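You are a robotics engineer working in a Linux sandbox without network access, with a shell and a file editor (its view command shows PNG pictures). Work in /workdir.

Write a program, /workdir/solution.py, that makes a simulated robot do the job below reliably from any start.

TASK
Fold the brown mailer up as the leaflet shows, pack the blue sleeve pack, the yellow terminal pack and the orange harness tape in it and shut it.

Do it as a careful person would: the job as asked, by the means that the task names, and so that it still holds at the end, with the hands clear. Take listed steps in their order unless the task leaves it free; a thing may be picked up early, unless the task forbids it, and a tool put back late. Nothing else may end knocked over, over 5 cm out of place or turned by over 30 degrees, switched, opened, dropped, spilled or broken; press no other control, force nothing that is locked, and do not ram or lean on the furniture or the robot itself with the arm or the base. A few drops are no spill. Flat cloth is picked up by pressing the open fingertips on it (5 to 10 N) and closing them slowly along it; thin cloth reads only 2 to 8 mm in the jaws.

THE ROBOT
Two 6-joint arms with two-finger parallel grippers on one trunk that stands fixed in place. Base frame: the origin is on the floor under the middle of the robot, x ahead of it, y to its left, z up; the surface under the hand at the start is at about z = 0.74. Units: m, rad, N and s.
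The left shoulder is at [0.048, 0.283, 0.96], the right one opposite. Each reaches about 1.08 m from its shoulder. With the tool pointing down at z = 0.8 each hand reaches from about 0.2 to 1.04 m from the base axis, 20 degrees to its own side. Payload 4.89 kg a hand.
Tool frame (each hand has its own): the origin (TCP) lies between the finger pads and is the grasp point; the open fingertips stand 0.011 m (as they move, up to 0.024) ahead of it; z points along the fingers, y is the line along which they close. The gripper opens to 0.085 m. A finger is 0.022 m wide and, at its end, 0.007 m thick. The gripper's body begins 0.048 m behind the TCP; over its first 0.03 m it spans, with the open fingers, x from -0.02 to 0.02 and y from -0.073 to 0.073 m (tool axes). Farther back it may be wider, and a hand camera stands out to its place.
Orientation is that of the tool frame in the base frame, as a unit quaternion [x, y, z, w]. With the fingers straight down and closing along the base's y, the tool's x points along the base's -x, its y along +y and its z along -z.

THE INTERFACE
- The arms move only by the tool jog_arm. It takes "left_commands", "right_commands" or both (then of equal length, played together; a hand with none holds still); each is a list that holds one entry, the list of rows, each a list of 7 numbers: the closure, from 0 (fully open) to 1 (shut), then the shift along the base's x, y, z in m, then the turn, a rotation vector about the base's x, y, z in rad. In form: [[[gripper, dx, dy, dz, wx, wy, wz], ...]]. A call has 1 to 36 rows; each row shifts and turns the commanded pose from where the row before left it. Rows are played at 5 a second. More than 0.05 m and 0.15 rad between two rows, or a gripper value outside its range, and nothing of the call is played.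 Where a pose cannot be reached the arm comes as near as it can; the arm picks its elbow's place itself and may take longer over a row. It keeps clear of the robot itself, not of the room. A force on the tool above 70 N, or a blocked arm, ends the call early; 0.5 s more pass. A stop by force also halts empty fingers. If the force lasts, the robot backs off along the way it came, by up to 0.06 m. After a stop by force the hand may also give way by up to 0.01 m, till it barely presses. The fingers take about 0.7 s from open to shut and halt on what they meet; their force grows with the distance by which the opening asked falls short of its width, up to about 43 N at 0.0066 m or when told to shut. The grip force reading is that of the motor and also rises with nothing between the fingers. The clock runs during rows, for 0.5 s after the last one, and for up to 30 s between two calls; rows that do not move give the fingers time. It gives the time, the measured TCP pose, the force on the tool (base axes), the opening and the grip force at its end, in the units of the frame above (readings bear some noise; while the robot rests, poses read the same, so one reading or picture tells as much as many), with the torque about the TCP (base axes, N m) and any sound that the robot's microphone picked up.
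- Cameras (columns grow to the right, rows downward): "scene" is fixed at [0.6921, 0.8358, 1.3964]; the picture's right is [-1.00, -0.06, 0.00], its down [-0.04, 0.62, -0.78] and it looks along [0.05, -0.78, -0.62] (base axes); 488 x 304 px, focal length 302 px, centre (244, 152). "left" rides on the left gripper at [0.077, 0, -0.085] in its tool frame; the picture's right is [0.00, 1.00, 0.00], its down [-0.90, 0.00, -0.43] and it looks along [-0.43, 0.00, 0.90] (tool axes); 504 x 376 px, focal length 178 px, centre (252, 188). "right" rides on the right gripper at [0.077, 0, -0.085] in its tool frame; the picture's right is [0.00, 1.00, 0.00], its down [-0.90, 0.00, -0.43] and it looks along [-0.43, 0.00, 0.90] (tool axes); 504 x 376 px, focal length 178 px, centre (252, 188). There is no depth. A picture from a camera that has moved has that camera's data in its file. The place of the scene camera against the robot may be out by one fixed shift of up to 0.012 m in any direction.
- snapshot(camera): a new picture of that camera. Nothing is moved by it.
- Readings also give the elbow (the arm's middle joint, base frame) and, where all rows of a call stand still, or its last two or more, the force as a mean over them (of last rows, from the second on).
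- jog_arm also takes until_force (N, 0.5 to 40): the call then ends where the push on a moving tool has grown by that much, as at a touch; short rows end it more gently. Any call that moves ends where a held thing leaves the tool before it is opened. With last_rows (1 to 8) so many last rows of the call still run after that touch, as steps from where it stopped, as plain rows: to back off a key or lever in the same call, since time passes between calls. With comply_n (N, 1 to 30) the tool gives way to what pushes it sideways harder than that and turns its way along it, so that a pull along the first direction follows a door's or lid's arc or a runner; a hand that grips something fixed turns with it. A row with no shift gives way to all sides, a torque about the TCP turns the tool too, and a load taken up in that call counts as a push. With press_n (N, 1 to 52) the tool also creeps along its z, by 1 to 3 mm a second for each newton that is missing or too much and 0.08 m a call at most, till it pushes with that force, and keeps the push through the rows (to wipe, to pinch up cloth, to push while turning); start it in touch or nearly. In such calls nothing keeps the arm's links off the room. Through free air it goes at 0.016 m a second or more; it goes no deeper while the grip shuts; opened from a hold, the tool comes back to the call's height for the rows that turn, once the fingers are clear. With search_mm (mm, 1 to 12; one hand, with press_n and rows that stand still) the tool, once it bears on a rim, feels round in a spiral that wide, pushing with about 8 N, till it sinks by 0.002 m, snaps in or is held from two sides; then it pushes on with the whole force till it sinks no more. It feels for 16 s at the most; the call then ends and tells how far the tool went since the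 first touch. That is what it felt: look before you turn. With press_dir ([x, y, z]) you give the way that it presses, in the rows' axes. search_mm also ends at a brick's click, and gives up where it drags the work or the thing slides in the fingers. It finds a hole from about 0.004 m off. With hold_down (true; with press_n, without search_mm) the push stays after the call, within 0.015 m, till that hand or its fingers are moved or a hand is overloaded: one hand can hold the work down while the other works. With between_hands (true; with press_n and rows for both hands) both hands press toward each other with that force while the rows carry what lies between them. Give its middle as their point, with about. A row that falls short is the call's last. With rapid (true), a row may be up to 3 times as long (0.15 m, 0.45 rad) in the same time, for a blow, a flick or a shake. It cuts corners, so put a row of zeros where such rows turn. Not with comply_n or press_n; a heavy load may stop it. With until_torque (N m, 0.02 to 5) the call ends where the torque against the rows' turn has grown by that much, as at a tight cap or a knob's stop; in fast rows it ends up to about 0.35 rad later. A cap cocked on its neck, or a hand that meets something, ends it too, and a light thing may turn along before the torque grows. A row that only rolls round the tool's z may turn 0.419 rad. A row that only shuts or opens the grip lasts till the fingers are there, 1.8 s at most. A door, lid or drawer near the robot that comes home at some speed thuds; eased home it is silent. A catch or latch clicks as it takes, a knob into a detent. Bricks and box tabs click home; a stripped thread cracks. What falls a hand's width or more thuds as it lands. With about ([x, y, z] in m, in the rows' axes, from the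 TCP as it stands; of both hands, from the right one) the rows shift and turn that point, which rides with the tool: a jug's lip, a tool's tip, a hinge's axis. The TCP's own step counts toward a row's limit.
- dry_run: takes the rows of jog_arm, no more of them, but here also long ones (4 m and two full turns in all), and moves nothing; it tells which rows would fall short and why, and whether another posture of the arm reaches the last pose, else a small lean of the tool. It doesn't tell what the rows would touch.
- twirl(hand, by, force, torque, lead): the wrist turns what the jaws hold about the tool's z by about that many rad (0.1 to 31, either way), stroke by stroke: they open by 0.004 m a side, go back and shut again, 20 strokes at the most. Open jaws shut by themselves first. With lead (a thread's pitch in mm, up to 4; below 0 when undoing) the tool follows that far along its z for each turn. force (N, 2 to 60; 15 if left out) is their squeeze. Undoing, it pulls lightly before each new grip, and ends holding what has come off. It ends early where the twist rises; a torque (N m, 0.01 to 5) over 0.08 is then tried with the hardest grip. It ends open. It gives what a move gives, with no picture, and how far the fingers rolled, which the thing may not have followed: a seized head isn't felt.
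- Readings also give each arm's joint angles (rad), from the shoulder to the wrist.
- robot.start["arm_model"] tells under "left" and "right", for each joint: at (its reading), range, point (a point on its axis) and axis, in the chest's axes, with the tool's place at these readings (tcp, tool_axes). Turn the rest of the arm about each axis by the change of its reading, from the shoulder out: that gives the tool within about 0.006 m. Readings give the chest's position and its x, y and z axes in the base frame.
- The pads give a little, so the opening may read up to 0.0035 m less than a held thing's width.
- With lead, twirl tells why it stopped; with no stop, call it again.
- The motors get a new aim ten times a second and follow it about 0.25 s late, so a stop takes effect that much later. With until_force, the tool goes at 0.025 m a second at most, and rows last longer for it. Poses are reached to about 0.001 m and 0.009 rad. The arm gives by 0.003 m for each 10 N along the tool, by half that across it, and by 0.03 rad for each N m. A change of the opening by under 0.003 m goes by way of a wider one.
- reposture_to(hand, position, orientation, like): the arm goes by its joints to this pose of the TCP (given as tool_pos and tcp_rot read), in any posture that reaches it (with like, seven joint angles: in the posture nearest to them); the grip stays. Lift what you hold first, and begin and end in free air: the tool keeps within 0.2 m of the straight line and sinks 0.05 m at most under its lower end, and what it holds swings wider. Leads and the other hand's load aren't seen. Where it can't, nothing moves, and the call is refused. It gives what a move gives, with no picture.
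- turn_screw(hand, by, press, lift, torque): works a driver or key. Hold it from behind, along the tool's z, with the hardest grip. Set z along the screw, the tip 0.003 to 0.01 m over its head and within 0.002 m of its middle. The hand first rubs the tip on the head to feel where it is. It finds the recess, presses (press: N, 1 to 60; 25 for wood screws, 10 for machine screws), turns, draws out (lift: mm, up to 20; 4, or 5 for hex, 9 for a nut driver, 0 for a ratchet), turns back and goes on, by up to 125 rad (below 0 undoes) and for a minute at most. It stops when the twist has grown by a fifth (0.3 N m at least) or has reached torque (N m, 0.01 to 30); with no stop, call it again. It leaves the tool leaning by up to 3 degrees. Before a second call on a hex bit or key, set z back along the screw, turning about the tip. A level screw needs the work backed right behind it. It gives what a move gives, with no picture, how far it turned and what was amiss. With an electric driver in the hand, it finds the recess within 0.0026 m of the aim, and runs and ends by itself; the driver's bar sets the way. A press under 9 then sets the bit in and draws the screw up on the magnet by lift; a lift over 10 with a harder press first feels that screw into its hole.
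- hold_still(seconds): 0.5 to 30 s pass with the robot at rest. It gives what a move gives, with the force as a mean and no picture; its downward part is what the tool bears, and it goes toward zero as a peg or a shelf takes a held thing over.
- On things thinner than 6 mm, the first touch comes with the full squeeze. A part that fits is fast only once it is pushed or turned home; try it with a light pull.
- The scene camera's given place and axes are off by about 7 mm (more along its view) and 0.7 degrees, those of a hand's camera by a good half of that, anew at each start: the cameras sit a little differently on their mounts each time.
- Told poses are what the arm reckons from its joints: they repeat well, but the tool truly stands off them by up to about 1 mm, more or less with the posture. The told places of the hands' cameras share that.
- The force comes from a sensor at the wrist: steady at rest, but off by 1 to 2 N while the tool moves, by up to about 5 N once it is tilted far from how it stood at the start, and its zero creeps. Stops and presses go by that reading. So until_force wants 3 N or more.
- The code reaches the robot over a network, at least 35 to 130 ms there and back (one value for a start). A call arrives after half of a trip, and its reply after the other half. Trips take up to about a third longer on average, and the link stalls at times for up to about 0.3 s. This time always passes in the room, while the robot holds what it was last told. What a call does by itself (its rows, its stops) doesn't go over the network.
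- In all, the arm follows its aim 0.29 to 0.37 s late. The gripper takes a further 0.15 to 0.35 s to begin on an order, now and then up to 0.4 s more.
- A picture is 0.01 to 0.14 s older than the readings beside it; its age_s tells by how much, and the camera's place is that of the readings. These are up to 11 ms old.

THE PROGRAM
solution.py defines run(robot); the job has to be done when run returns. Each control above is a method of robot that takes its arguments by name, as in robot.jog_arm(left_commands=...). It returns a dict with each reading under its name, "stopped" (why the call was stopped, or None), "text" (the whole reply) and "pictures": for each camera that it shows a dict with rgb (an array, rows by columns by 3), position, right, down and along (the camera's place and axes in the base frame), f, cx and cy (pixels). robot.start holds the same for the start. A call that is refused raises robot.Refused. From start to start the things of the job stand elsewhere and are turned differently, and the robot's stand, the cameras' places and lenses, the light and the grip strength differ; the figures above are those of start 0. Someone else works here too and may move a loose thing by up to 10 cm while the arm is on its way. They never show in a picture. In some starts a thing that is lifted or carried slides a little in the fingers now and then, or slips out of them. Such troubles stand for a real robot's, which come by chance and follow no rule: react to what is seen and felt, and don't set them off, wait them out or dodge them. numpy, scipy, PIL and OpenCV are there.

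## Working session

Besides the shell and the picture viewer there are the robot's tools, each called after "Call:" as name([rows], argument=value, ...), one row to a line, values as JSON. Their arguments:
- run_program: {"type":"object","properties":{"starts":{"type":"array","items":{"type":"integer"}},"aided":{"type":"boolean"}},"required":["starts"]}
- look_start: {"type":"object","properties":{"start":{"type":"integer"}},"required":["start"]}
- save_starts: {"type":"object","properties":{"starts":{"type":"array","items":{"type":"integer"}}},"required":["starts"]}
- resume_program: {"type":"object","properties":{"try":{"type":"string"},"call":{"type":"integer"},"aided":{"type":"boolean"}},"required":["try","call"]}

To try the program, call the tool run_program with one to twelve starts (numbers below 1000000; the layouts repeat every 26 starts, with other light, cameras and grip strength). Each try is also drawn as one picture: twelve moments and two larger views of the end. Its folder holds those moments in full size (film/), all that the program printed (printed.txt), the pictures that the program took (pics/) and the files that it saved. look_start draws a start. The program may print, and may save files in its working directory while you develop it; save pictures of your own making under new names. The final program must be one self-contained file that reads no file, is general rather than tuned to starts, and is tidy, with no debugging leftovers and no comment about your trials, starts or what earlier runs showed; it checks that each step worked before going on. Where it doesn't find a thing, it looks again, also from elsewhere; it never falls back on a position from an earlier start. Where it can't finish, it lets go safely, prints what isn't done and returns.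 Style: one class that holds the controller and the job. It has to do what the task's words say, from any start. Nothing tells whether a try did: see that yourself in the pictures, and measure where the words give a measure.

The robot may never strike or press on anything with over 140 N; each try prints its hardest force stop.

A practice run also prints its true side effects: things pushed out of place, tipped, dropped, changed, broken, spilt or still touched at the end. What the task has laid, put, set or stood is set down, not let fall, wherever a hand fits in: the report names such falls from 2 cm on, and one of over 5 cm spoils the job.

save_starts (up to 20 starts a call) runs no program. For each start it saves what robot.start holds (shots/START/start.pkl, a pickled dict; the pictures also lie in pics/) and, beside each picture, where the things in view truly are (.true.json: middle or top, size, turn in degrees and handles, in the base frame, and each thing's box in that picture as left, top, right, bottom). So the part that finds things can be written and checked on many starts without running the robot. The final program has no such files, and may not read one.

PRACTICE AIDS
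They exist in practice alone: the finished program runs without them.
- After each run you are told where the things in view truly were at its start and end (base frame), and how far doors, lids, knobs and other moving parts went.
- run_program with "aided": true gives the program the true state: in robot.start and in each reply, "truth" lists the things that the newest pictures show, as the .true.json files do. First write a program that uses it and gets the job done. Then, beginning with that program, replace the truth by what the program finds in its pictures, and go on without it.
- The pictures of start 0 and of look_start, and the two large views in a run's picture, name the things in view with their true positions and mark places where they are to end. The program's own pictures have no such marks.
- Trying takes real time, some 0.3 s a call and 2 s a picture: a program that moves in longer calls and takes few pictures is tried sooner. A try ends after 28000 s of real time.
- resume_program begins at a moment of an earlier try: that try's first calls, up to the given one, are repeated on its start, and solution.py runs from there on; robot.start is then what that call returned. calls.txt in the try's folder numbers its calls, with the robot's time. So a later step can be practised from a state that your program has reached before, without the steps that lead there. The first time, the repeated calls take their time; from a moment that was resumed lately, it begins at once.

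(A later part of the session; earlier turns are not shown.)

View /workdir/v/all0.png

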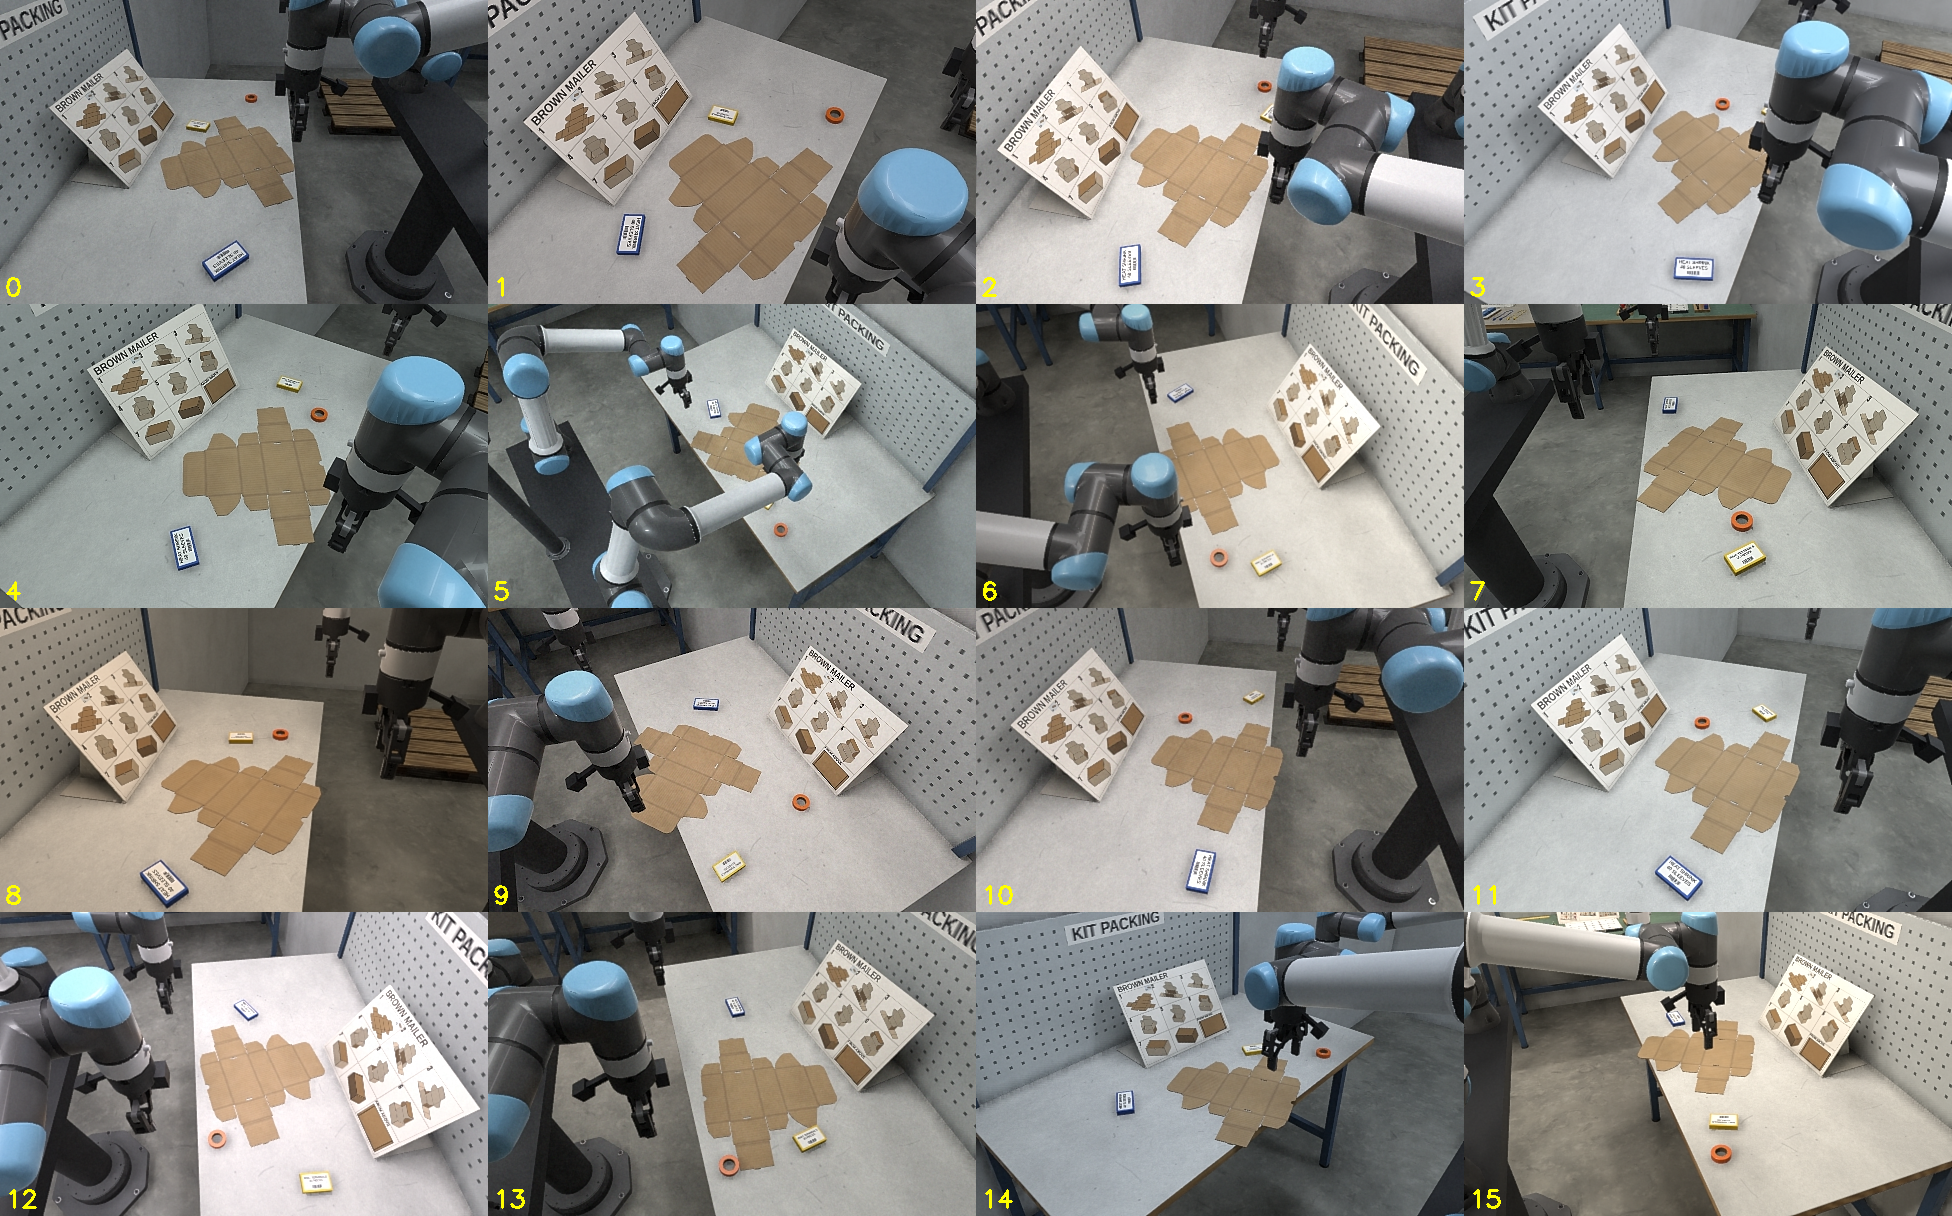

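View /workdir/v/all1.png

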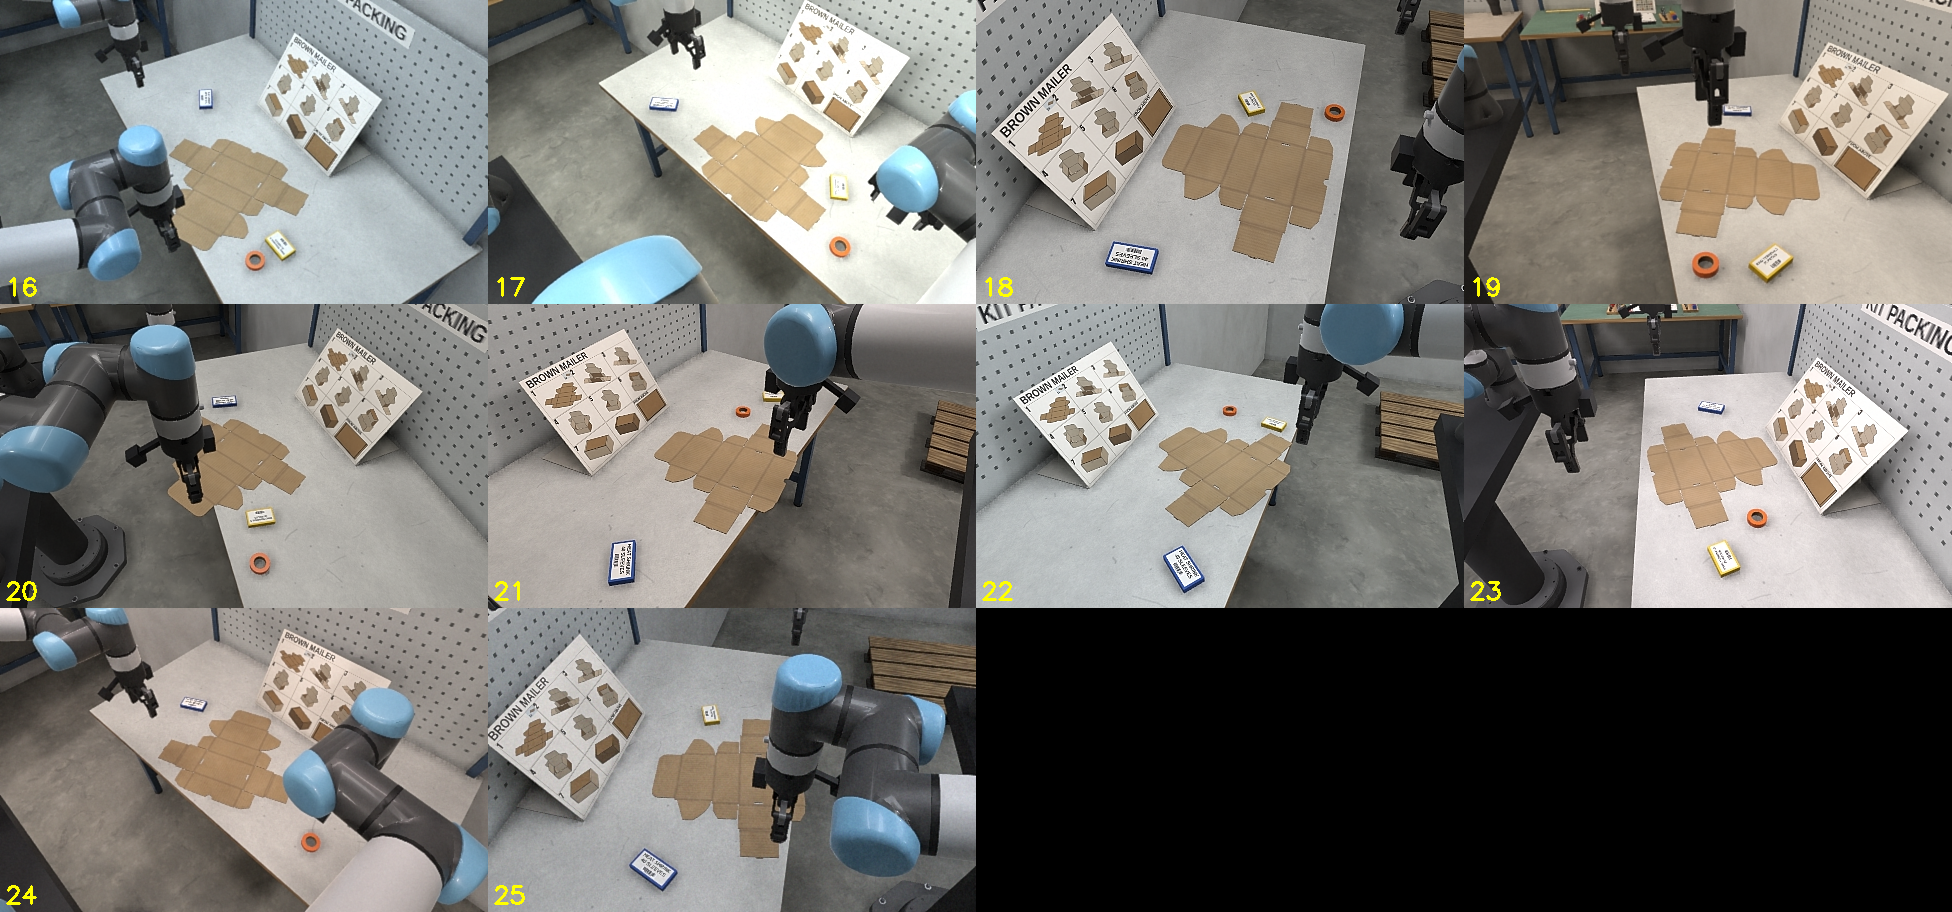

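```bash
cd /workdir; python3 - <<'E'
import json,pickle,numpy as np,cv2,collections
acc=collections.defaultdict(list)
for s in range(26):
    T={}
    for c in ['scene','left','right']:
        for t in json.load(open(f'shots/{s}/pics/000_{c}.true.json'))['things']: T[t['name']]=t
    m=T['brown mailer']; c=np.array(m['centre'])
    try:
        v=np.array(T['brown mailer left inner wall']['handles'][0])-np.array(T['brown mailer right inner wall']['handles'][0])
    except KeyError:
        print(s,list(T)); continue
    v/=np.linalg.norm(v); u=np.array([v[1],-v[0],0])
    R=np.array([u,v,[0,0,1]])
    for n,t in T.items():
        if not n.startswith('brown'): 
            acc[n+' seen'].append([0,0,0]); continue
        for k in ['centre','pivot','top']:
            if k in t: acc[n+' '+k].append(R@(np.array(t[k])-c))
        if 'handles' in t:
            for i,h in enumerate(t['handles']): acc[n+' handle%d'%i].append(R@(np.array(h)-c))
        if 'shut_open' in t: acc[n+' shut'].append([t['shut_open'][0]/1000,t['shut_open'][1]/1000,t['now']/1000])
for k in sorted(acc): print(k,len(acc[k]),np.round(np.mean(acc[k],0)*1000,1),np.round(np.std(acc[k],0)*1000,1))
E
```

```text
9 ['brown mailer', 'blue sleeve pack', 'brown mailer inside', 'yellow terminal pack', 'orange harness tape', 'brown mailer tuck flap', 'brown mailer right inner wall', 'brown mailer lid', 'brown mailer left lid wing', 'brown mailer right wall top', 'brown mailer right lid wing', 'brown mailer right outer wall', 'brown mailer back wall', 'brown mailer left back ear', 'brown mailer right back ear', 'brown mailer right front ear']
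15 ['brown mailer', 'blue sleeve pack', 'brown mailer inside', 'yellow terminal pack', 'orange harness tape', 'brown mailer tuck flap', 'brown mailer right lid wing', 'brown mailer lid', 'brown mailer left inner wall', 'brown mailer right back ear', 'brown mailer back wall', 'brown mailer left lid wing', 'brown mailer left wall top', 'brown mailer left outer wall', 'brown mailer left back ear', 'brown mailer right outer wall']
16 ['brown mailer', 'blue sleeve pack', 'brown mailer inside', 'yellow terminal pack', 'orange harness tape', 'brown mailer tuck flap', 'brown mailer right inner wall', 'brown mailer right wall top', 'brown mailer right outer wall', 'brown mailer left lid wing', 'brown mailer lid', 'brown mailer right back ear', 'brown mailer right front ear', 'brown mailer right lid wing', 'brown mailer back wall', 'brown mailer left back ear']
20 ['brown mailer', 'blue sleeve pack', 'brown mailer inside', 'yellow terminal pack', 'orange harness tape', 'brown mailer right inner wall', 'brown mailer right wall top', 'brown mailer right outer wall', 'brown mailer right back ear', 'brown mailer right front ear', 'brown mailer right lid wing', 'brown mailer left lid wing', 'brown mailer tuck flap', 'brown mailer back wall', 'brown mailer front wall', 'brown mailer lid']
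blue sleeve pack seen 22 [0. 0. 0.] [0. 0. 0.]
brown mailer back wall centre 6 [86.7 -0.1  0. ] [0.4 0.5 0. ]
brown mailer back wall pivot 6 [51.4 -0.1  0. ] [0.3 0.6 0. ]
brown mailer back wall shut 6 [90.  0.  0.] [0. 0. 0.]
brown mailer centre 22 [0. 0. 0.] [0. 0. 0.]
brown mailer front wall centre 19 [-86.9   0.1   0.1] [0.4 0.4 0.2]
brown mailer front wall pivot 19 [-51.7   0.1   0.1] [0.5 0.4 0.2]
brown mailer front wall shut 19 [90.  0.  0.] [0. 0. 0.]
brown mailer inside top 22 [3.8 0.1 2. ] [0.4 0.4 0. ]
brown mailer left back ear centre 13 [ 85.4 112.6   0. ] [0.3 0.4 0. ]
brown mailer left back ear handle0 13 [ 81.7 129.4   0. ] [0.3 0.3 0. ]
brown mailer left back ear pivot 13 [87.6 89.9  0. ] [0.4 0.4 0. ]
brown mailer left back ear shut 13 [90.  0.  0.] [0. 0. 0.]
brown mailer left front ear centre 22 [-85.5 112.8   0. ] [0.4 0.5 0. ]
brown mailer left front ear handle0 22 [-81.9 129.5   0. ] [0.4 0.3 0. ]
brown mailer left front ear pivot 22 [-87.9  90.    0. ] [0.5 0.4 0. ]
brown mailer left front ear shut 22 [90.  0.  0.] [0. 0. 0.]
brown mailer left inner wall centre 22 [-1.000e-01  2.058e+02  0.000e+00] [0.3 0.4 0. ]
brown mailer left inner wall handle0 22 [-1.000e-01  2.332e+02  0.000e+00] [0.3 0.4 0. ]
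brown mailer left inner wall pivot 22 [-1.000e-01  1.712e+02  0.000e+00] [0.4 0.5 0. ]
brown mailer left inner wall shut 22 [90.  0.  0.] [0. 0. 0.]
brown mailer left lid wing centre 8 [171.3 107.9   0. ] [0.3 0.4 0. ]
brown mailer left lid wing handle0 8 [180.7 135.8   0. ] [0.2 0.6 0. ]
brown mailer left lid wing pivot 8 [170.7  82.1   0. ] [0.3 0.4 0. ]
brown mailer left lid wing shut 8 [90.  0.  0.] [0. 0. 0.]
brown mailer left outer wall centre 22 [ -0.2 129.    0. ] [0.4 0.4 0. ]
brown mailer left outer wall pivot 22 [-0.1 93.3  0. ] [0.4 0.5 0. ]
brown mailer left outer wall shut 22 [90.  0.  0.] [0. 0. 0.]
brown mailer left wall top centre 22 [-1.000e-01  1.677e+02  0.000e+00] [0.5 0.3 0. ]
brown mailer left wall top pivot 22 [-1.000e-01  1.644e+02  0.000e+00] [0.4 0.5 0. ]
brown mailer left wall top shut 22 [90.  0.  0.] [0. 0. 0.]
brown mailer lid centre 1 [171.9   0.7   0. ] [0. 0. 0.]
brown mailer lid pivot 1 [121.7   0.7   0. ] [0. 0. 0.]
brown mailer lid shut 1 [90.  0.  0.] [0. 0. 0.]
brown mailer right back ear centre 14 [  85.3 -112.7    0. ] [0.4 0.2 0. ]
brown mailer right back ear handle0 14 [  81.6 -129.3    0. ] [0.5 0.4 0. ]
brown mailer right back ear pivot 14 [ 87.7 -89.7   0. ] [0.5 0.4 0. ]
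brown mailer right back ear shut 14 [90.  0.  0.] [0. 0. 0.]
brown mailer right front ear centre 22 [ -85.7 -112.6    0. ] [0.4 0.5 0.2]
brown mailer right front ear handle0 22 [ -82.  -129.4    0. ] [0.4 0.5 0.2]
brown mailer right front ear pivot 22 [-88.  -89.9   0. ] [0.4 0.4 0.2]
brown mailer right front ear shut 22 [90.  0.  0.] [0. 0. 0.]
brown mailer right inner wall centre 22 [  -0.3 -205.7    0. ] [0.4 0.5 0. ]
brown mailer right inner wall handle0 22 [-1.000e-01 -2.333e+02  0.000e+00] [0.3 0.4 0. ]
brown mailer right inner wall pivot 22 [  -0.2 -171.1    0. ] [0.5 0.5 0. ]
brown mailer right inner wall shut 22 [90.  0.  0.] [0. 0. 0.]
brown mailer right lid wing centre 6 [ 171.4 -108.     0. ] [0.4 0.3 0. ]
brown mailer right lid wing handle0 6 [ 180.7 -135.8    0. ] [0.4 0.2 0. ]
brown mailer right lid wing pivot 6 [170.6 -81.8   0. ] [0.5 0.5 0. ]
brown mailer right lid wing shut 6 [90.  0.  0.] [0. 0. 0.]
brown mailer right outer wall centre 18 [-1.000e-01 -1.288e+02  0.000e+00] [0.4 0.4 0. ]
brown mailer right outer wall pivot 18 [ -0.2 -93.3   0.1] [0.4 0.4 0.2]
brown mailer right outer wall shut 18 [90.  0.  0.] [0. 0. 0.]
brown mailer right wall top centre 21 [-1.000e-01 -1.677e+02  0.000e+00] [0.5 0.5 0. ]
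brown mailer right wall top pivot 21 [-1.000e-01 -1.643e+02  0.000e+00] [0.5 0.4 0. ]
brown mailer right wall top shut 21 [90.  0.  0.] [0. 0. 0.]
orange harness tape seen 22 [0. 0. 0.] [0. 0. 0.]
yellow terminal pack seen 22 [0. 0. 0.] [0. 0. 0.]
```

```bash
cd /workdir; cat > tools/base.py <<'E'
import numpy as np, cv2, pickle, json
from scipy.spatial.transform import Rotation as Rot, Slerp

def frame(z, x):
    z=np.array(z,float); z/=np.linalg.norm(z); x=np.array(x,float); x-=z*(x@z); x/=np.linalg.norm(x)
    return np.column_stack([x,np.cross(z,x),z])
DOWN=frame([0,0,-1],[-1,0,0])
class Base:
    def __init__(s,robot):
        s.r=robot; s.last=robot.start; s.n=0
        s.g={h:float(np.clip(1-s.last[h+'_grip_width']/0.085,0,1)) for h in ('left','right')}
        s.cmd={h:s.pose(h) for h in ('left','right')}
    def pose(s,h):
        return np.array(s.last[h+'_tool_pos']),Rot.from_quat(s.last[h+'_tcp_rot']).as_matrix()
    def rows(s,h,wps,v=0.04,w=0.13):
        p,R=s.cmd[h]; g=s.g[h]; out=[]
        for wp in wps:
            q,Q=np.array(wp[0],float),wp[1]
            if len(wp)>2: g=wp[2]
            rv=Rot.from_matrix(Q@R.T).as_rotvec()
            n=max(1,int(np.ceil(max(np.linalg.norm(q-p)/v,np.linalg.norm(rv)/w))))
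            out+=[[g,*((q-p)/n),*(rv/n)]]*n
            p,R=q,Q
        s.cmd[h]=(p,R); s.g[h]=g
        return out
    def go(s,v=0.04,w=0.13,left=None,right=None,**kw):
        rows={h:s.rows(h,wp,v,w) for h,wp in (('left',left),('right',right)) if wp}
        n=max(len(r) for r in rows.values())
        for h in rows: rows[h]+= [[s.g[h],0,0,0,0,0,0]]*(n-len(rows[h]))
        for i in range(0,n,36):
            s.last=s.r.jog_arm(**{h+'_commands':[[[float(a) for a in x] for x in r[i:i+36]]] for h,r in rows.items()},**kw)
            if s.last['stopped']:
                print('stopped',s.last['stopped'])
                for h in rows: s.cmd[h]=s.pose(h)
                break
        return s.last
    def snap(s,c,name):
        r=s.r.snapshot(camera=c); pickle.dump((r['pictures'][c],{k:v for k,v in s.last.items() if k!='pictures'},r.get('truth')),open(name+'.pkl','wb'))
        return r
E
cat tools/base.py > solution.py; cat >> solution.py <<'E'
def run(robot):
    b=Base(robot)
    print([a for a in dir(robot) if not a.startswith('_')])
    r=b.go(left=[([0.98,0.05,1.02],frame([0.5,0,-0.85],[-1,0,0]))],right=[([0.55,-0.4,1.05],DOWN)])
    print(r['text']); print(r.keys(), r.get('pictures',{}).keys())
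    r=b.snap('left','leaf0'); print(r['text']); print(r.keys())
    k=1
    for x,z in ((1.1,0.93),(1.05,0.86)):
      for y in (0.14,0.04,-0.06):
        r=b.go(left=[([x,y,z+0.03],frame([0.85,0,-0.5],[-1,0,0]))])
        print(r['left_tool_pos'])
        b.snap('left','leaf%d'%k); k+=1
    b.go(left=[([0.8,0.02,0.95],frame([0,0,-1],[-1,0,0]))])
    c=np.array([0.727,0.023,0]); u=np.array([0.9,0.436,0]); v=np.array([-0.436,0.9,0])
    k=0
    for a,bb,z in ((0.1,0,0.95),(-0.02,0.1,0.80),(0.06,0.17,0.80),(0.15,0.1,0.80),(0.25,0.08,0.80),(0.29,0,0.84),(0.0,0,0.8)):
        b.go(left=[(c+u*a+v*bb+[0,0,z],frame(np.array([0,0,-1])-0.15*u,-u))]); b.snap('left','blank%d'%k); k+=1
    b.go(left=[([0.65,0.2,1.0],DOWN)])
    b.go(left=[([0.62,0.10,0.98],frame([0,-1,0],[0,0,1]))],right=[([0.62,-0.12,0.95],DOWN,1.0)])
    b.snap('left','grip0');b.snap('right','grip0r')
    b.go(right=[([0.62,-0.12,0.95],frame([0,0,-1],[0,-1,0]),1.0)]); b.snap('left','grip1')
    b.go(right=[([0.62,-0.12,0.95],frame([0,0,-1],[0,-1,0]),0.5)]); b.snap('left','grip2')
    b.go(right=[([0.62,-0.12,0.95],frame([0,0,-1],[0,-1,0]),0.0)]); b.snap('left','grip3')
    b.snap('scene','grip3s')
    for g in (1.0,0.8,0.5,0.25,0):
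        b.go(right=[([0.65,-0.25,0.78],DOWN,g)])
        r=b.go(right=[([0.65,-0.25,0.745],DOWN,g)],v=0.002,until_force=4)
        print(g,r['right_tool_pos'],r['right_force'],r['right_grip_width'])
        b.go(right=[([0.65,-0.25,0.78],DOWN,g)])
    b.go(right=[([0.75,-0.03,0.78],DOWN,1)])
    r=b.go(right=[([0.75,-0.03,0.745],DOWN,1)],v=0.002,until_force=4)
    print(r['text'])
    b.go(right=[([0.75,-0.03,0.85],DOWN,1)])
E
```

```text
(no output)
```

Call:
run_program(starts=[0], aided=true)

```text
start 0: the program ran to its end; ended at 77 s after 58 calls; force stops 0; side effects: none; picture: runs/003_start0/film.png
truly, at the start (base frame, m): brown mailer middle [0.727, 0.023, 0.741], turned -64.0 degrees; blue sleeve pack middle [0.754, 0.434, 0.748], turned 41.0 degrees; brown mailer inside top [0.73, 0.025, 0.743], turned -64.0 degrees; yellow terminal pack middle [0.924, -0.123, 0.748], turned 168.0 degrees; orange harness tape middle [0.732, -0.353, 0.748], turned 7.0 degrees; brown mailer left inner wall middle [0.638, 0.208, 0.741], turned to -0.0 degrees (shut 90.0, open 0.0); brown mailer left wall top middle [0.654, 0.174, 0.741], turned to -0.0 degrees (shut 90.0, open 0.0); brown mailer left outer wall middle [0.671, 0.139, 0.741], turned to -0.0 degrees (shut 90.0, open 0.0); brown mailer left front ear middle [0.601, 0.088, 0.741], turned to -0.0 degrees (shut 90.0, open 0.0); brown mailer left back ear middle [0.755, 0.161, 0.741], turned to 0.0 degrees (shut 90.0, open 0.0); brown mailer left lid wing middle [0.835, 0.194, 0.741], turned to 0.0 degrees (shut 90.0, open 0.0); brown mailer right front ear middle [0.698, -0.116, 0.741], turned to -0.0 degrees (shut 90.0, open 0.0); brown mailer front wall middle [0.649, -0.015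, 0.741], turned to 0.0 degrees (shut 90.0, open 0.0); brown mailer back wall middle [0.805, 0.06, 0.741], turned to -0.0 degrees (shut 90.0, open 0.0); brown mailer right inner wall middle [0.816, -0.163, 0.741], turned to -0.0 degrees (shut 90.0, open 0.0); brown mailer right wall top middle [0.799, -0.129, 0.741], turned to -0.0 degrees (shut 90.0, open 0.0)
truly, at the end (base frame, m): brown mailer middle [0.727, 0.023, 0.741], turned -64.0 degrees; blue sleeve pack middle [0.754, 0.434, 0.748], turned 41.0 degrees; brown mailer inside top [0.73, 0.025, 0.743], turned -64.0 degrees; yellow terminal pack middle [0.924, -0.123, 0.748], turned 168.0 degrees; orange harness tape middle [0.732, -0.353, 0.748], turned 7.0 degrees; brown mailer right outer wall middle [0.782, -0.093, 0.742], turned to 0.0 degrees (shut 90.0, open 0.0); brown mailer right front ear middle [0.698, -0.116, 0.742], turned to 0.0 degrees (shut 90.0, open 0.0); brown mailer right back ear middle [0.853, -0.042, 0.742], turned to 0.0 degrees (shut 90.0, open 0.0); brown mailer front wall middle [0.649, -0.015, 0.742], turned to 0.0 degrees (shut 90.0, open 0.0); brown mailer back wall middle [0.805, 0.06, 0.741], turned to 0.0 degrees (shut 90.0, open 0.0); brown mailer right wall top middle [0.799, -0.129, 0.742], turned to -0.0 degrees (shut 90.0, open 0.0); brown mailer right inner wall middle [0.816, -0.163, 0.742], turned to -0.0 degrees (shut 90.0, open 0.0); brown mailer right lid wing middle [0.928, -0.001, 0.741], turned to 0.0 degrees (shut 90.0, open 0.0); brown mailer lid middle [0.882, 0.097, 0.741], turned to -0.0 degrees (shut 90.0, open 0.0); brown mailer left outer wall middle [0.671, 0.139, 0.741], turned to -0.0 degrees (shut 90.0, open 0.0); brown mailer left front ear middle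 [0.601, 0.088, 0.742], turned to -0.0 degrees (shut 90.0, open 0.0)
truly, parts that move: brown mailer left inner wall turns from 90 (shut) to 0 (open) degrees: -0 at the start, -0 to -0 on the way, -0 at the end; brown mailer left wall top turns from 90 (shut) to 0 (open) degrees: -0 at the start, -0 to -0 on the way, -0 at the end; brown mailer left outer wall turns from 90 (shut) to 0 (open) degrees: -0 at the start, -0 to -0 on the way, -0 at the end; brown mailer left front ear turns from 90 (shut) to 0 (open) degrees: -0 at the start, -0 to -0 on the way, -0 at the end; brown mailer left back ear turns from 90 (shut) to 0 (open) degrees: 0 at the start, 0 to 0 on the way, 0 at the end; brown mailer left lid wing turns from 90 (shut) to 0 (open) degrees: 0 at the start, 0 to 0 on the way, 0 at the end; brown mailer right front ear turns from 90 (shut) to 0 (open) degrees: -0 at the start, -0 to -0 on the way, 0 at the end; brown mailer front wall turns from 90 (shut) to 0 (open) degrees: 0 at the start, 0 to 0 on the way, 0 at the end
est position', 'chest axes', 'truth', 'pictures']) dict_keys([])
taken
dict_keys(['stopped', 'text', 'taken', 'truth', 'pictures'])
[1.0991, 0.1416, 0.9596]
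[1.0971, 0.1304, 0.9599]
[1.096, 0.1269, 0.9603]
[1.0461, 0.3263, 0.8899]
[1.0458, 0.2265, 0.889]
[1.0459, 0.1264, 0.8895]
stopped stopped in row 11 (right hand): the force on the tool changed by as much as was asked; the commanded pose now lies on the row's line, as far along as the tool got
1.0 [0.6497, -0.2495, 0.7639] [-0.1, -0.5, 0.5] 0.0
stopped stopped in row 10 (right hand): the force on the tool changed by as much as was asked; the commanded pose now lies on the row's line, as far along as the tool got
0.8 [0.6498, -0.2503, 0.7643] [0.2, -0.6, 0.3] 0.0166
stopped stopped in row 12 (right hand): the force on the tool changed by as much as was asked; the commanded pose now lies on the row's line, as far along as the tool got
0.5 [0.65, -0.25, 0.7619] [0.4, -0.1, 1.6] 0.0429
stopped stopped in row 14 (right hand): the force on the tool changed by as much as was asked; the commanded pose now lies on the row's line, as far along as the tool got
0.25 [0.65, -0.2501, 0.758] [0.2, -0.4, 0.7] 0.064
stopped stopped in row 18 (right hand): the force on the tool changed by as much as was asked; the commanded pose now lies on the row's line, as far along as the tool got
0 [0.6502, -0.2499, 0.7508] [0.8, 0.0, 0.9] 0.0851
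stopped stopped in row 9 (right hand): the force on the tool changed by as much as was asked; the commanded pose now lies on the row's line, as far along as the tool got
t: 75.4
left_tool_pos: [0.5781, 0.3151, 0.9582]
left_tcp_rot: [0.502, -0.498, 0.501, 0.498]
left_force: [-3.2, 0.2, 3.0]
left_ft_torque: [0.41, -0.11, 0.32]
left_grip_width: 0.0851
left_grip_force: 0.1
left_joint angles: [-0.513, 0.559, 0.0, 1.744, 0.737, 0.506, 0.007]
left_elbow: [0.2599, 0.5239, 1.321]
right_tool_pos: [0.7498, -0.0302, 0.7668]
right_tcp_rot: [0.003, 1.0, -0.001, -0.002]
right_force: [0.4, -0.1, 1.3]
right_ft_torque: [0.02, 0.04, 0.02]
right_grip_width: 0.0
right_grip_force: 32.8
right_joint angles: [0.344, 0.944, 0.0, 1.161, 2.103, 1.571, 0.349]
right_elbow: [0.3822, -0.297, 1.209]
right joints allow a turn about the tool's z of: [2.618, -3.316]
chest position: [-0.0, -0.0001, 0.96]
chest axes: [[1.0, 0.0, 0.0], [0.0, 1.0, 0.0], [0.0, 0.0, 1.0]]
stopped in row 9 (right hand): the force on the tool changed by as much as was asked; the commanded pose now lies on the row's line, as far along as the tool got
```

```bash
cd /workdir; ls runs/ runs/003_start0 runs/003_start0/*/; head -c 2500 runs/003_start0/printed.txt; head -20 runs/003_start0/calls.txt
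```

```text
runs/:
003_start0

runs/003_start0:
blank0.pkl
blank1.pkl
blank2.pkl
blank3.pkl
blank4.pkl
blank5.pkl
blank6.pkl
calls.txt
film
film.png
grip0.pkl
grip0r.pkl
grip1.pkl
grip2.pkl
grip3.pkl
grip3s.pkl
leaf0.pkl
leaf1.pkl
leaf2.pkl
leaf3.pkl
leaf4.pkl
leaf5.pkl
leaf6.pkl
pics
printed.txt
solution.py

runs/003_start0/film/:
00_0s.png
01_5s.png
02_17s.png
03_22s.png
04_27s.png
05_39s.png
06_41s.png
07_53s.png
08_59s.png
09_64s.png
10_75s.png
11_77s.png

runs/003_start0/pics/:
000_left.json
000_left.png
000_right.json
000_right.png
000_scene.json
000_scene.png
002_left.json
002_left.png
005_left.json
005_left.png
007_left.json
007_left.png
009_left.json
009_left.png
011_left.json
011_left.png
014_left.json
014_left.png
016_left.json
016_left.png
020_left.json
020_left.png
022_left.json
022_left.png
024_left.json
024_left.png
026_left.json
026_left.png
029_left.json
029_left.png
031_left.json
031_left.png
034_left.json
034_left.png
038_left.json
038_left.png
039_right.json
039_right.png
041_left.json
041_left.png
044_left.json
044_left.png
046_left.json
046_left.png
047_scene.json
047_scene.png
['Refused', 'start']
t: 3.1
left_tool_pos: [0.9798, 0.0514, 1.0195]
left_tcp_rot: [0.0, 0.965, 0.002, 0.263]
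left_force: [1.1, 1.0, 0.8]
left_ft_torque: [-0.1, 0.16, -0.01]
left_grip_width: 0.0851
left_grip_force: 0.1
left_joint angles: [0.281, 1.182, 0.0, 0.241, 1.937, 1.716, 0.243]
left_elbow: [0.4359, 0.3039, 1.1212]
right_tool_pos: [0.5504, -0.3998, 1.0501]
right_tcp_rot: [0.0, 1.0, 0.0, 0.0]
right_force: [0.6, 0.0, 0.2]
right_ft_torque: [-0.01, 0.09, 0.01]
right_grip_width: 0.0851
right_grip_force: 0.1
right_joint angles: [-0.236, -0.021, 0.0, 1.831, 1.81, 1.571, -0.236]
right_elbow: [0.053, -0.4108, 1.385]
left joints allow a turn about the tool's z of: [3.316, -2.793]
right joints allow a turn about the tool's z of: [3.142, -2.793]
chest position: [-0.0, -0.0001, 0.96]
chest axes: [[1.0, -0.0001, 0.0], [0.0001, 1.0, 0.0], [0.0, 0.0, 1.0]]
dict_keys(['stopped', 'text', 't', 'left_tool_pos', 'left_tcp_rot', 'left_force', 'left_ft_torque', 'left_grip_width', 'left_grip_force', 'left_joint angles', 'left_elbow', 'right_tool_pos', 'right_tcp_rot', 'right_force', 'right_ft_torque', 'right_grip_width', 'right_grip_force', 'right_joint angles', 'right_elbow', "left joints allow a turn about the tool's z of", "right joints allow a turn about the tool's z of", 'chest position', 'chest axes', 'truth', 'pictures']) dict_keys([])
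taken
dict_keys(['stopped', 'text', 'taken', 'truth', 'pictures'])
[1.0991, 0.1416, 0.9596]
[1.0971, 0.1304, 0.9599]
[1.096, 0.1269, 0.9603]
[1.0461, 0.3263, 0.8899]
[1.0458, 0.2265, 0.889]
[1.0459, 0.1264, 0.8895]
stopped stopped in row 11 (right hand): the force on the tool changed by as much as was asked; the commanded pose now lies on the row's line, as far along as the tool got
1.0 [0.6497, -0.2495, 0.7639] [-0.1, -0.5, 0.5] 0.0
stopped stopped in row 10 (right hand): the force on the tool changed by as much as was asked; the commanded pose now lies on the row's line, as far along as the tool got
0.8 [0.6498, -0.2503, 0.7643] [0.2, -0.6, 0.3] 0.0166
stopped stopped in row 12 (right hand): the force on the tool changed by as much as was asked; the commanded pose now lies on the row's line, as far along as the tool got
0.5 [0.65, -0.25, 0.7619] [0.4, -0.1, 1.6] 0.0429
stopped stopped in row 14 (right hand): the force on the tool changed by as much as was asked; the commanded pose now lies on the row's line, as far along as the tool got
0.25 [0.65, -0.2501, 0.758] [0.2, -0.4, 0.7] 0.064
stopped stopped in row 18 (right hand): the forc1 3.1 s jog_arm
2 3.2 s snapshot
3 5.1 s jog_arm
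4 5.3 s snapshot
5 6.4 s jog_arm
6 6.5 s snapshot
7 7.5 s jog_arm
8 7.6 s snapshot
9 9.6 s jog_arm
10 9.7 s snapshot
11 11.1 s jog_arm
12 11.2 s snapshot
13 12.7 s jog_arm
14 12.8 s snapshot
15 15.1 s jog_arm
16 16.6 s jog_arm
17 16.7 s snapshot
18 18.7 s jog_arm
19 18.8 s snapshot
20 20.1 s jog_arm
```

View /workdir/runs/003_start0/film.png

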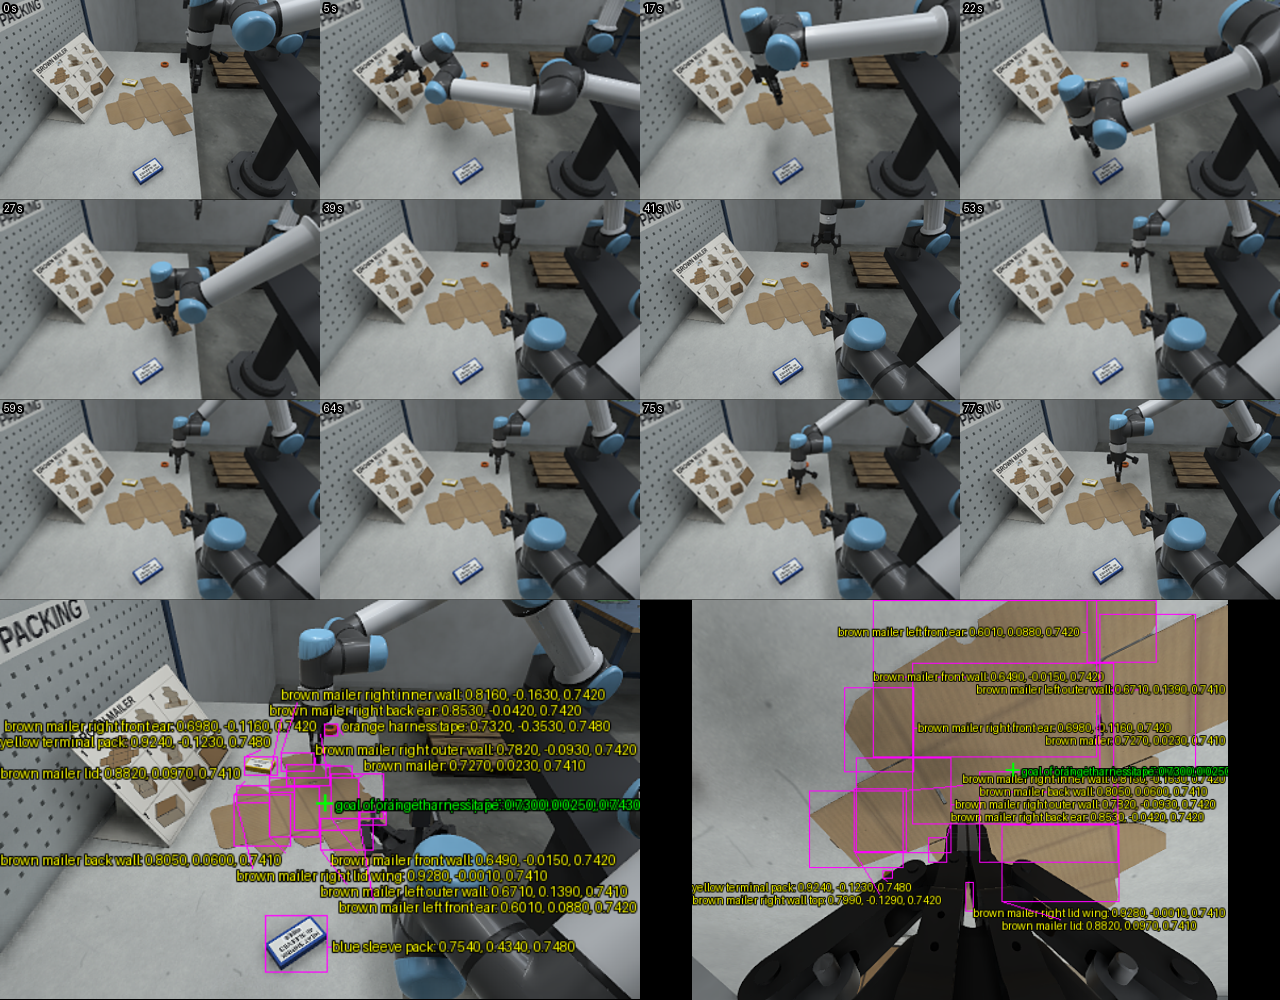

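```bash
cd /workdir; cat > tools/mont.py <<'E'
import sys,cv2,numpy as np,pickle,os
# usage: mont.py out cols scale rot files...
out,cols,sc,rot=sys.argv[1],int(sys.argv[2]),float(sys.argv[3]),int(sys.argv[4])
ims=[]
for f in sys.argv[5:]:
    im=pickle.load(open(f,'rb'))[0]['rgb'][...,::-1].copy() if f.endswith('pkl') else cv2.imread(f)
    if rot: im=im[::-1,::-1].copy()
    im=cv2.resize(im,None,fx=sc,fy=sc,interpolation=cv2.INTER_CUBIC if sc>1 else cv2.INTER_AREA)
    cv2.putText(im,os.path.basename(f)[:-4],(3,14),0,0.5,(0,255,255),1); ims.append(im)
H=max(i.shape[0] for i in ims);W=max(i.shape[1] for i in ims)
ims=[cv2.copyMakeBorder(i,0,H-i.shape[0],0,W-i.shape[1],0) for i in ims]
while len(ims)%cols: ims.append(ims[0]*0)
cv2.imwrite(out,np.vstack([np.hstack(ims[i:i+cols]) for i in range(0,len(ims),cols)]))
E
cd runs/003_start0; python3 ../../tools/mont.py ../../v/a.png 2 2 1 leaf0.pkl leaf3.pkl
```

```text
(no output)
```

View /workdir/v/a.png

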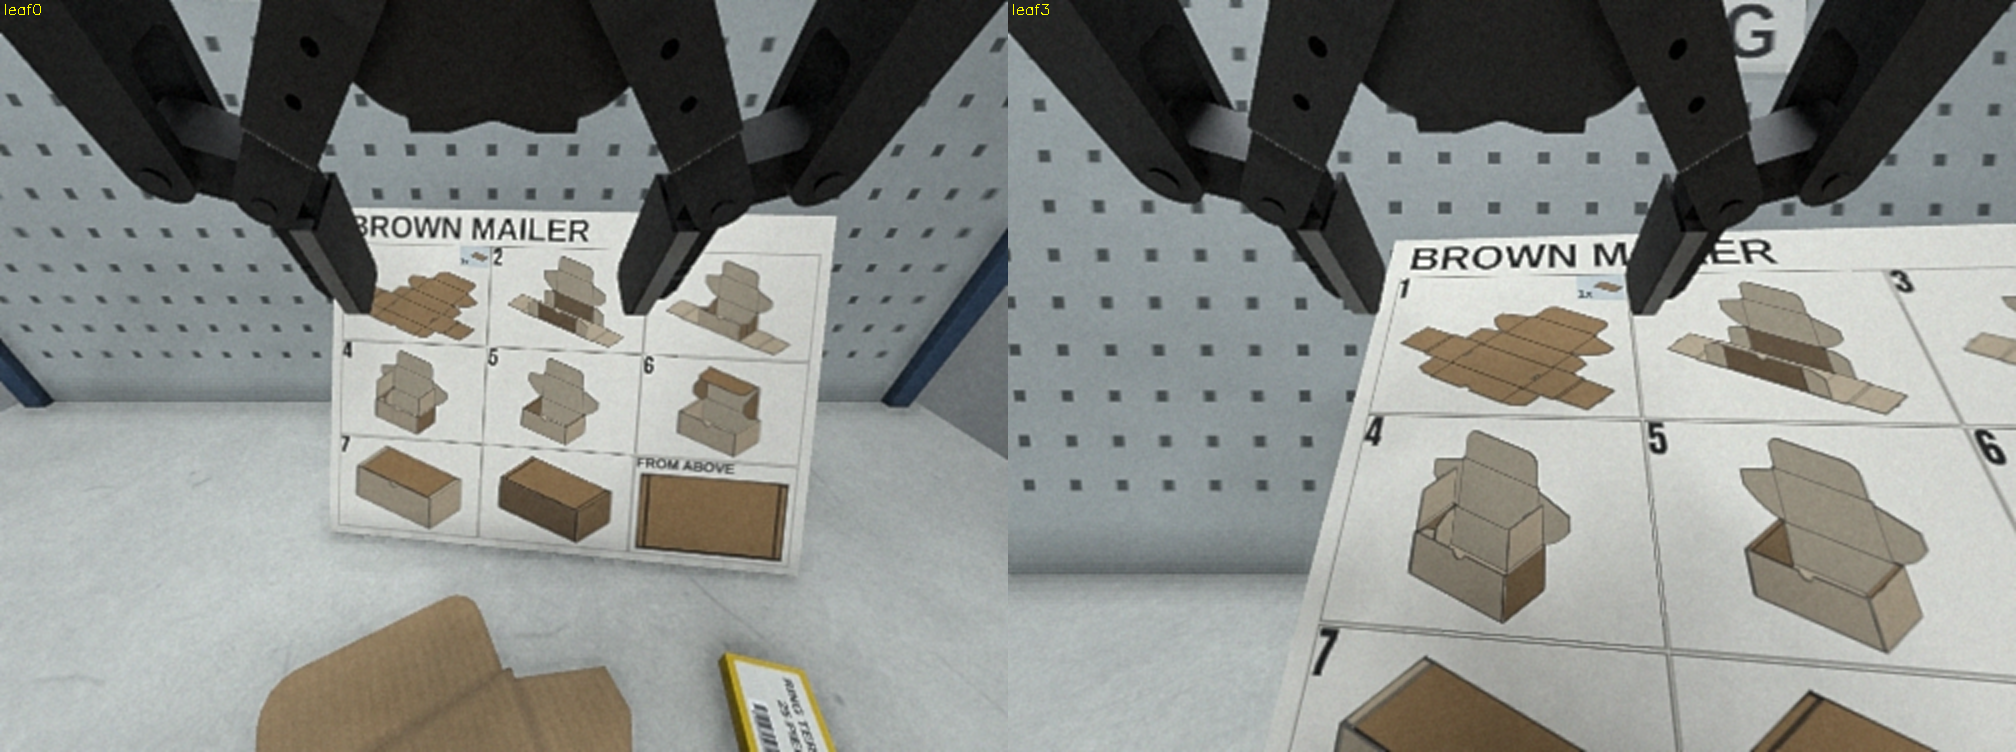

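```bash
cd /workdir/runs/003_start0; python3 ../../tools/mont.py ../../v/a.png 3 1.3 0 grip0.pkl grip0r.pkl grip1.pkl grip3.pkl blank0.pkl blank6.pkl
```

```text
(no output)
```

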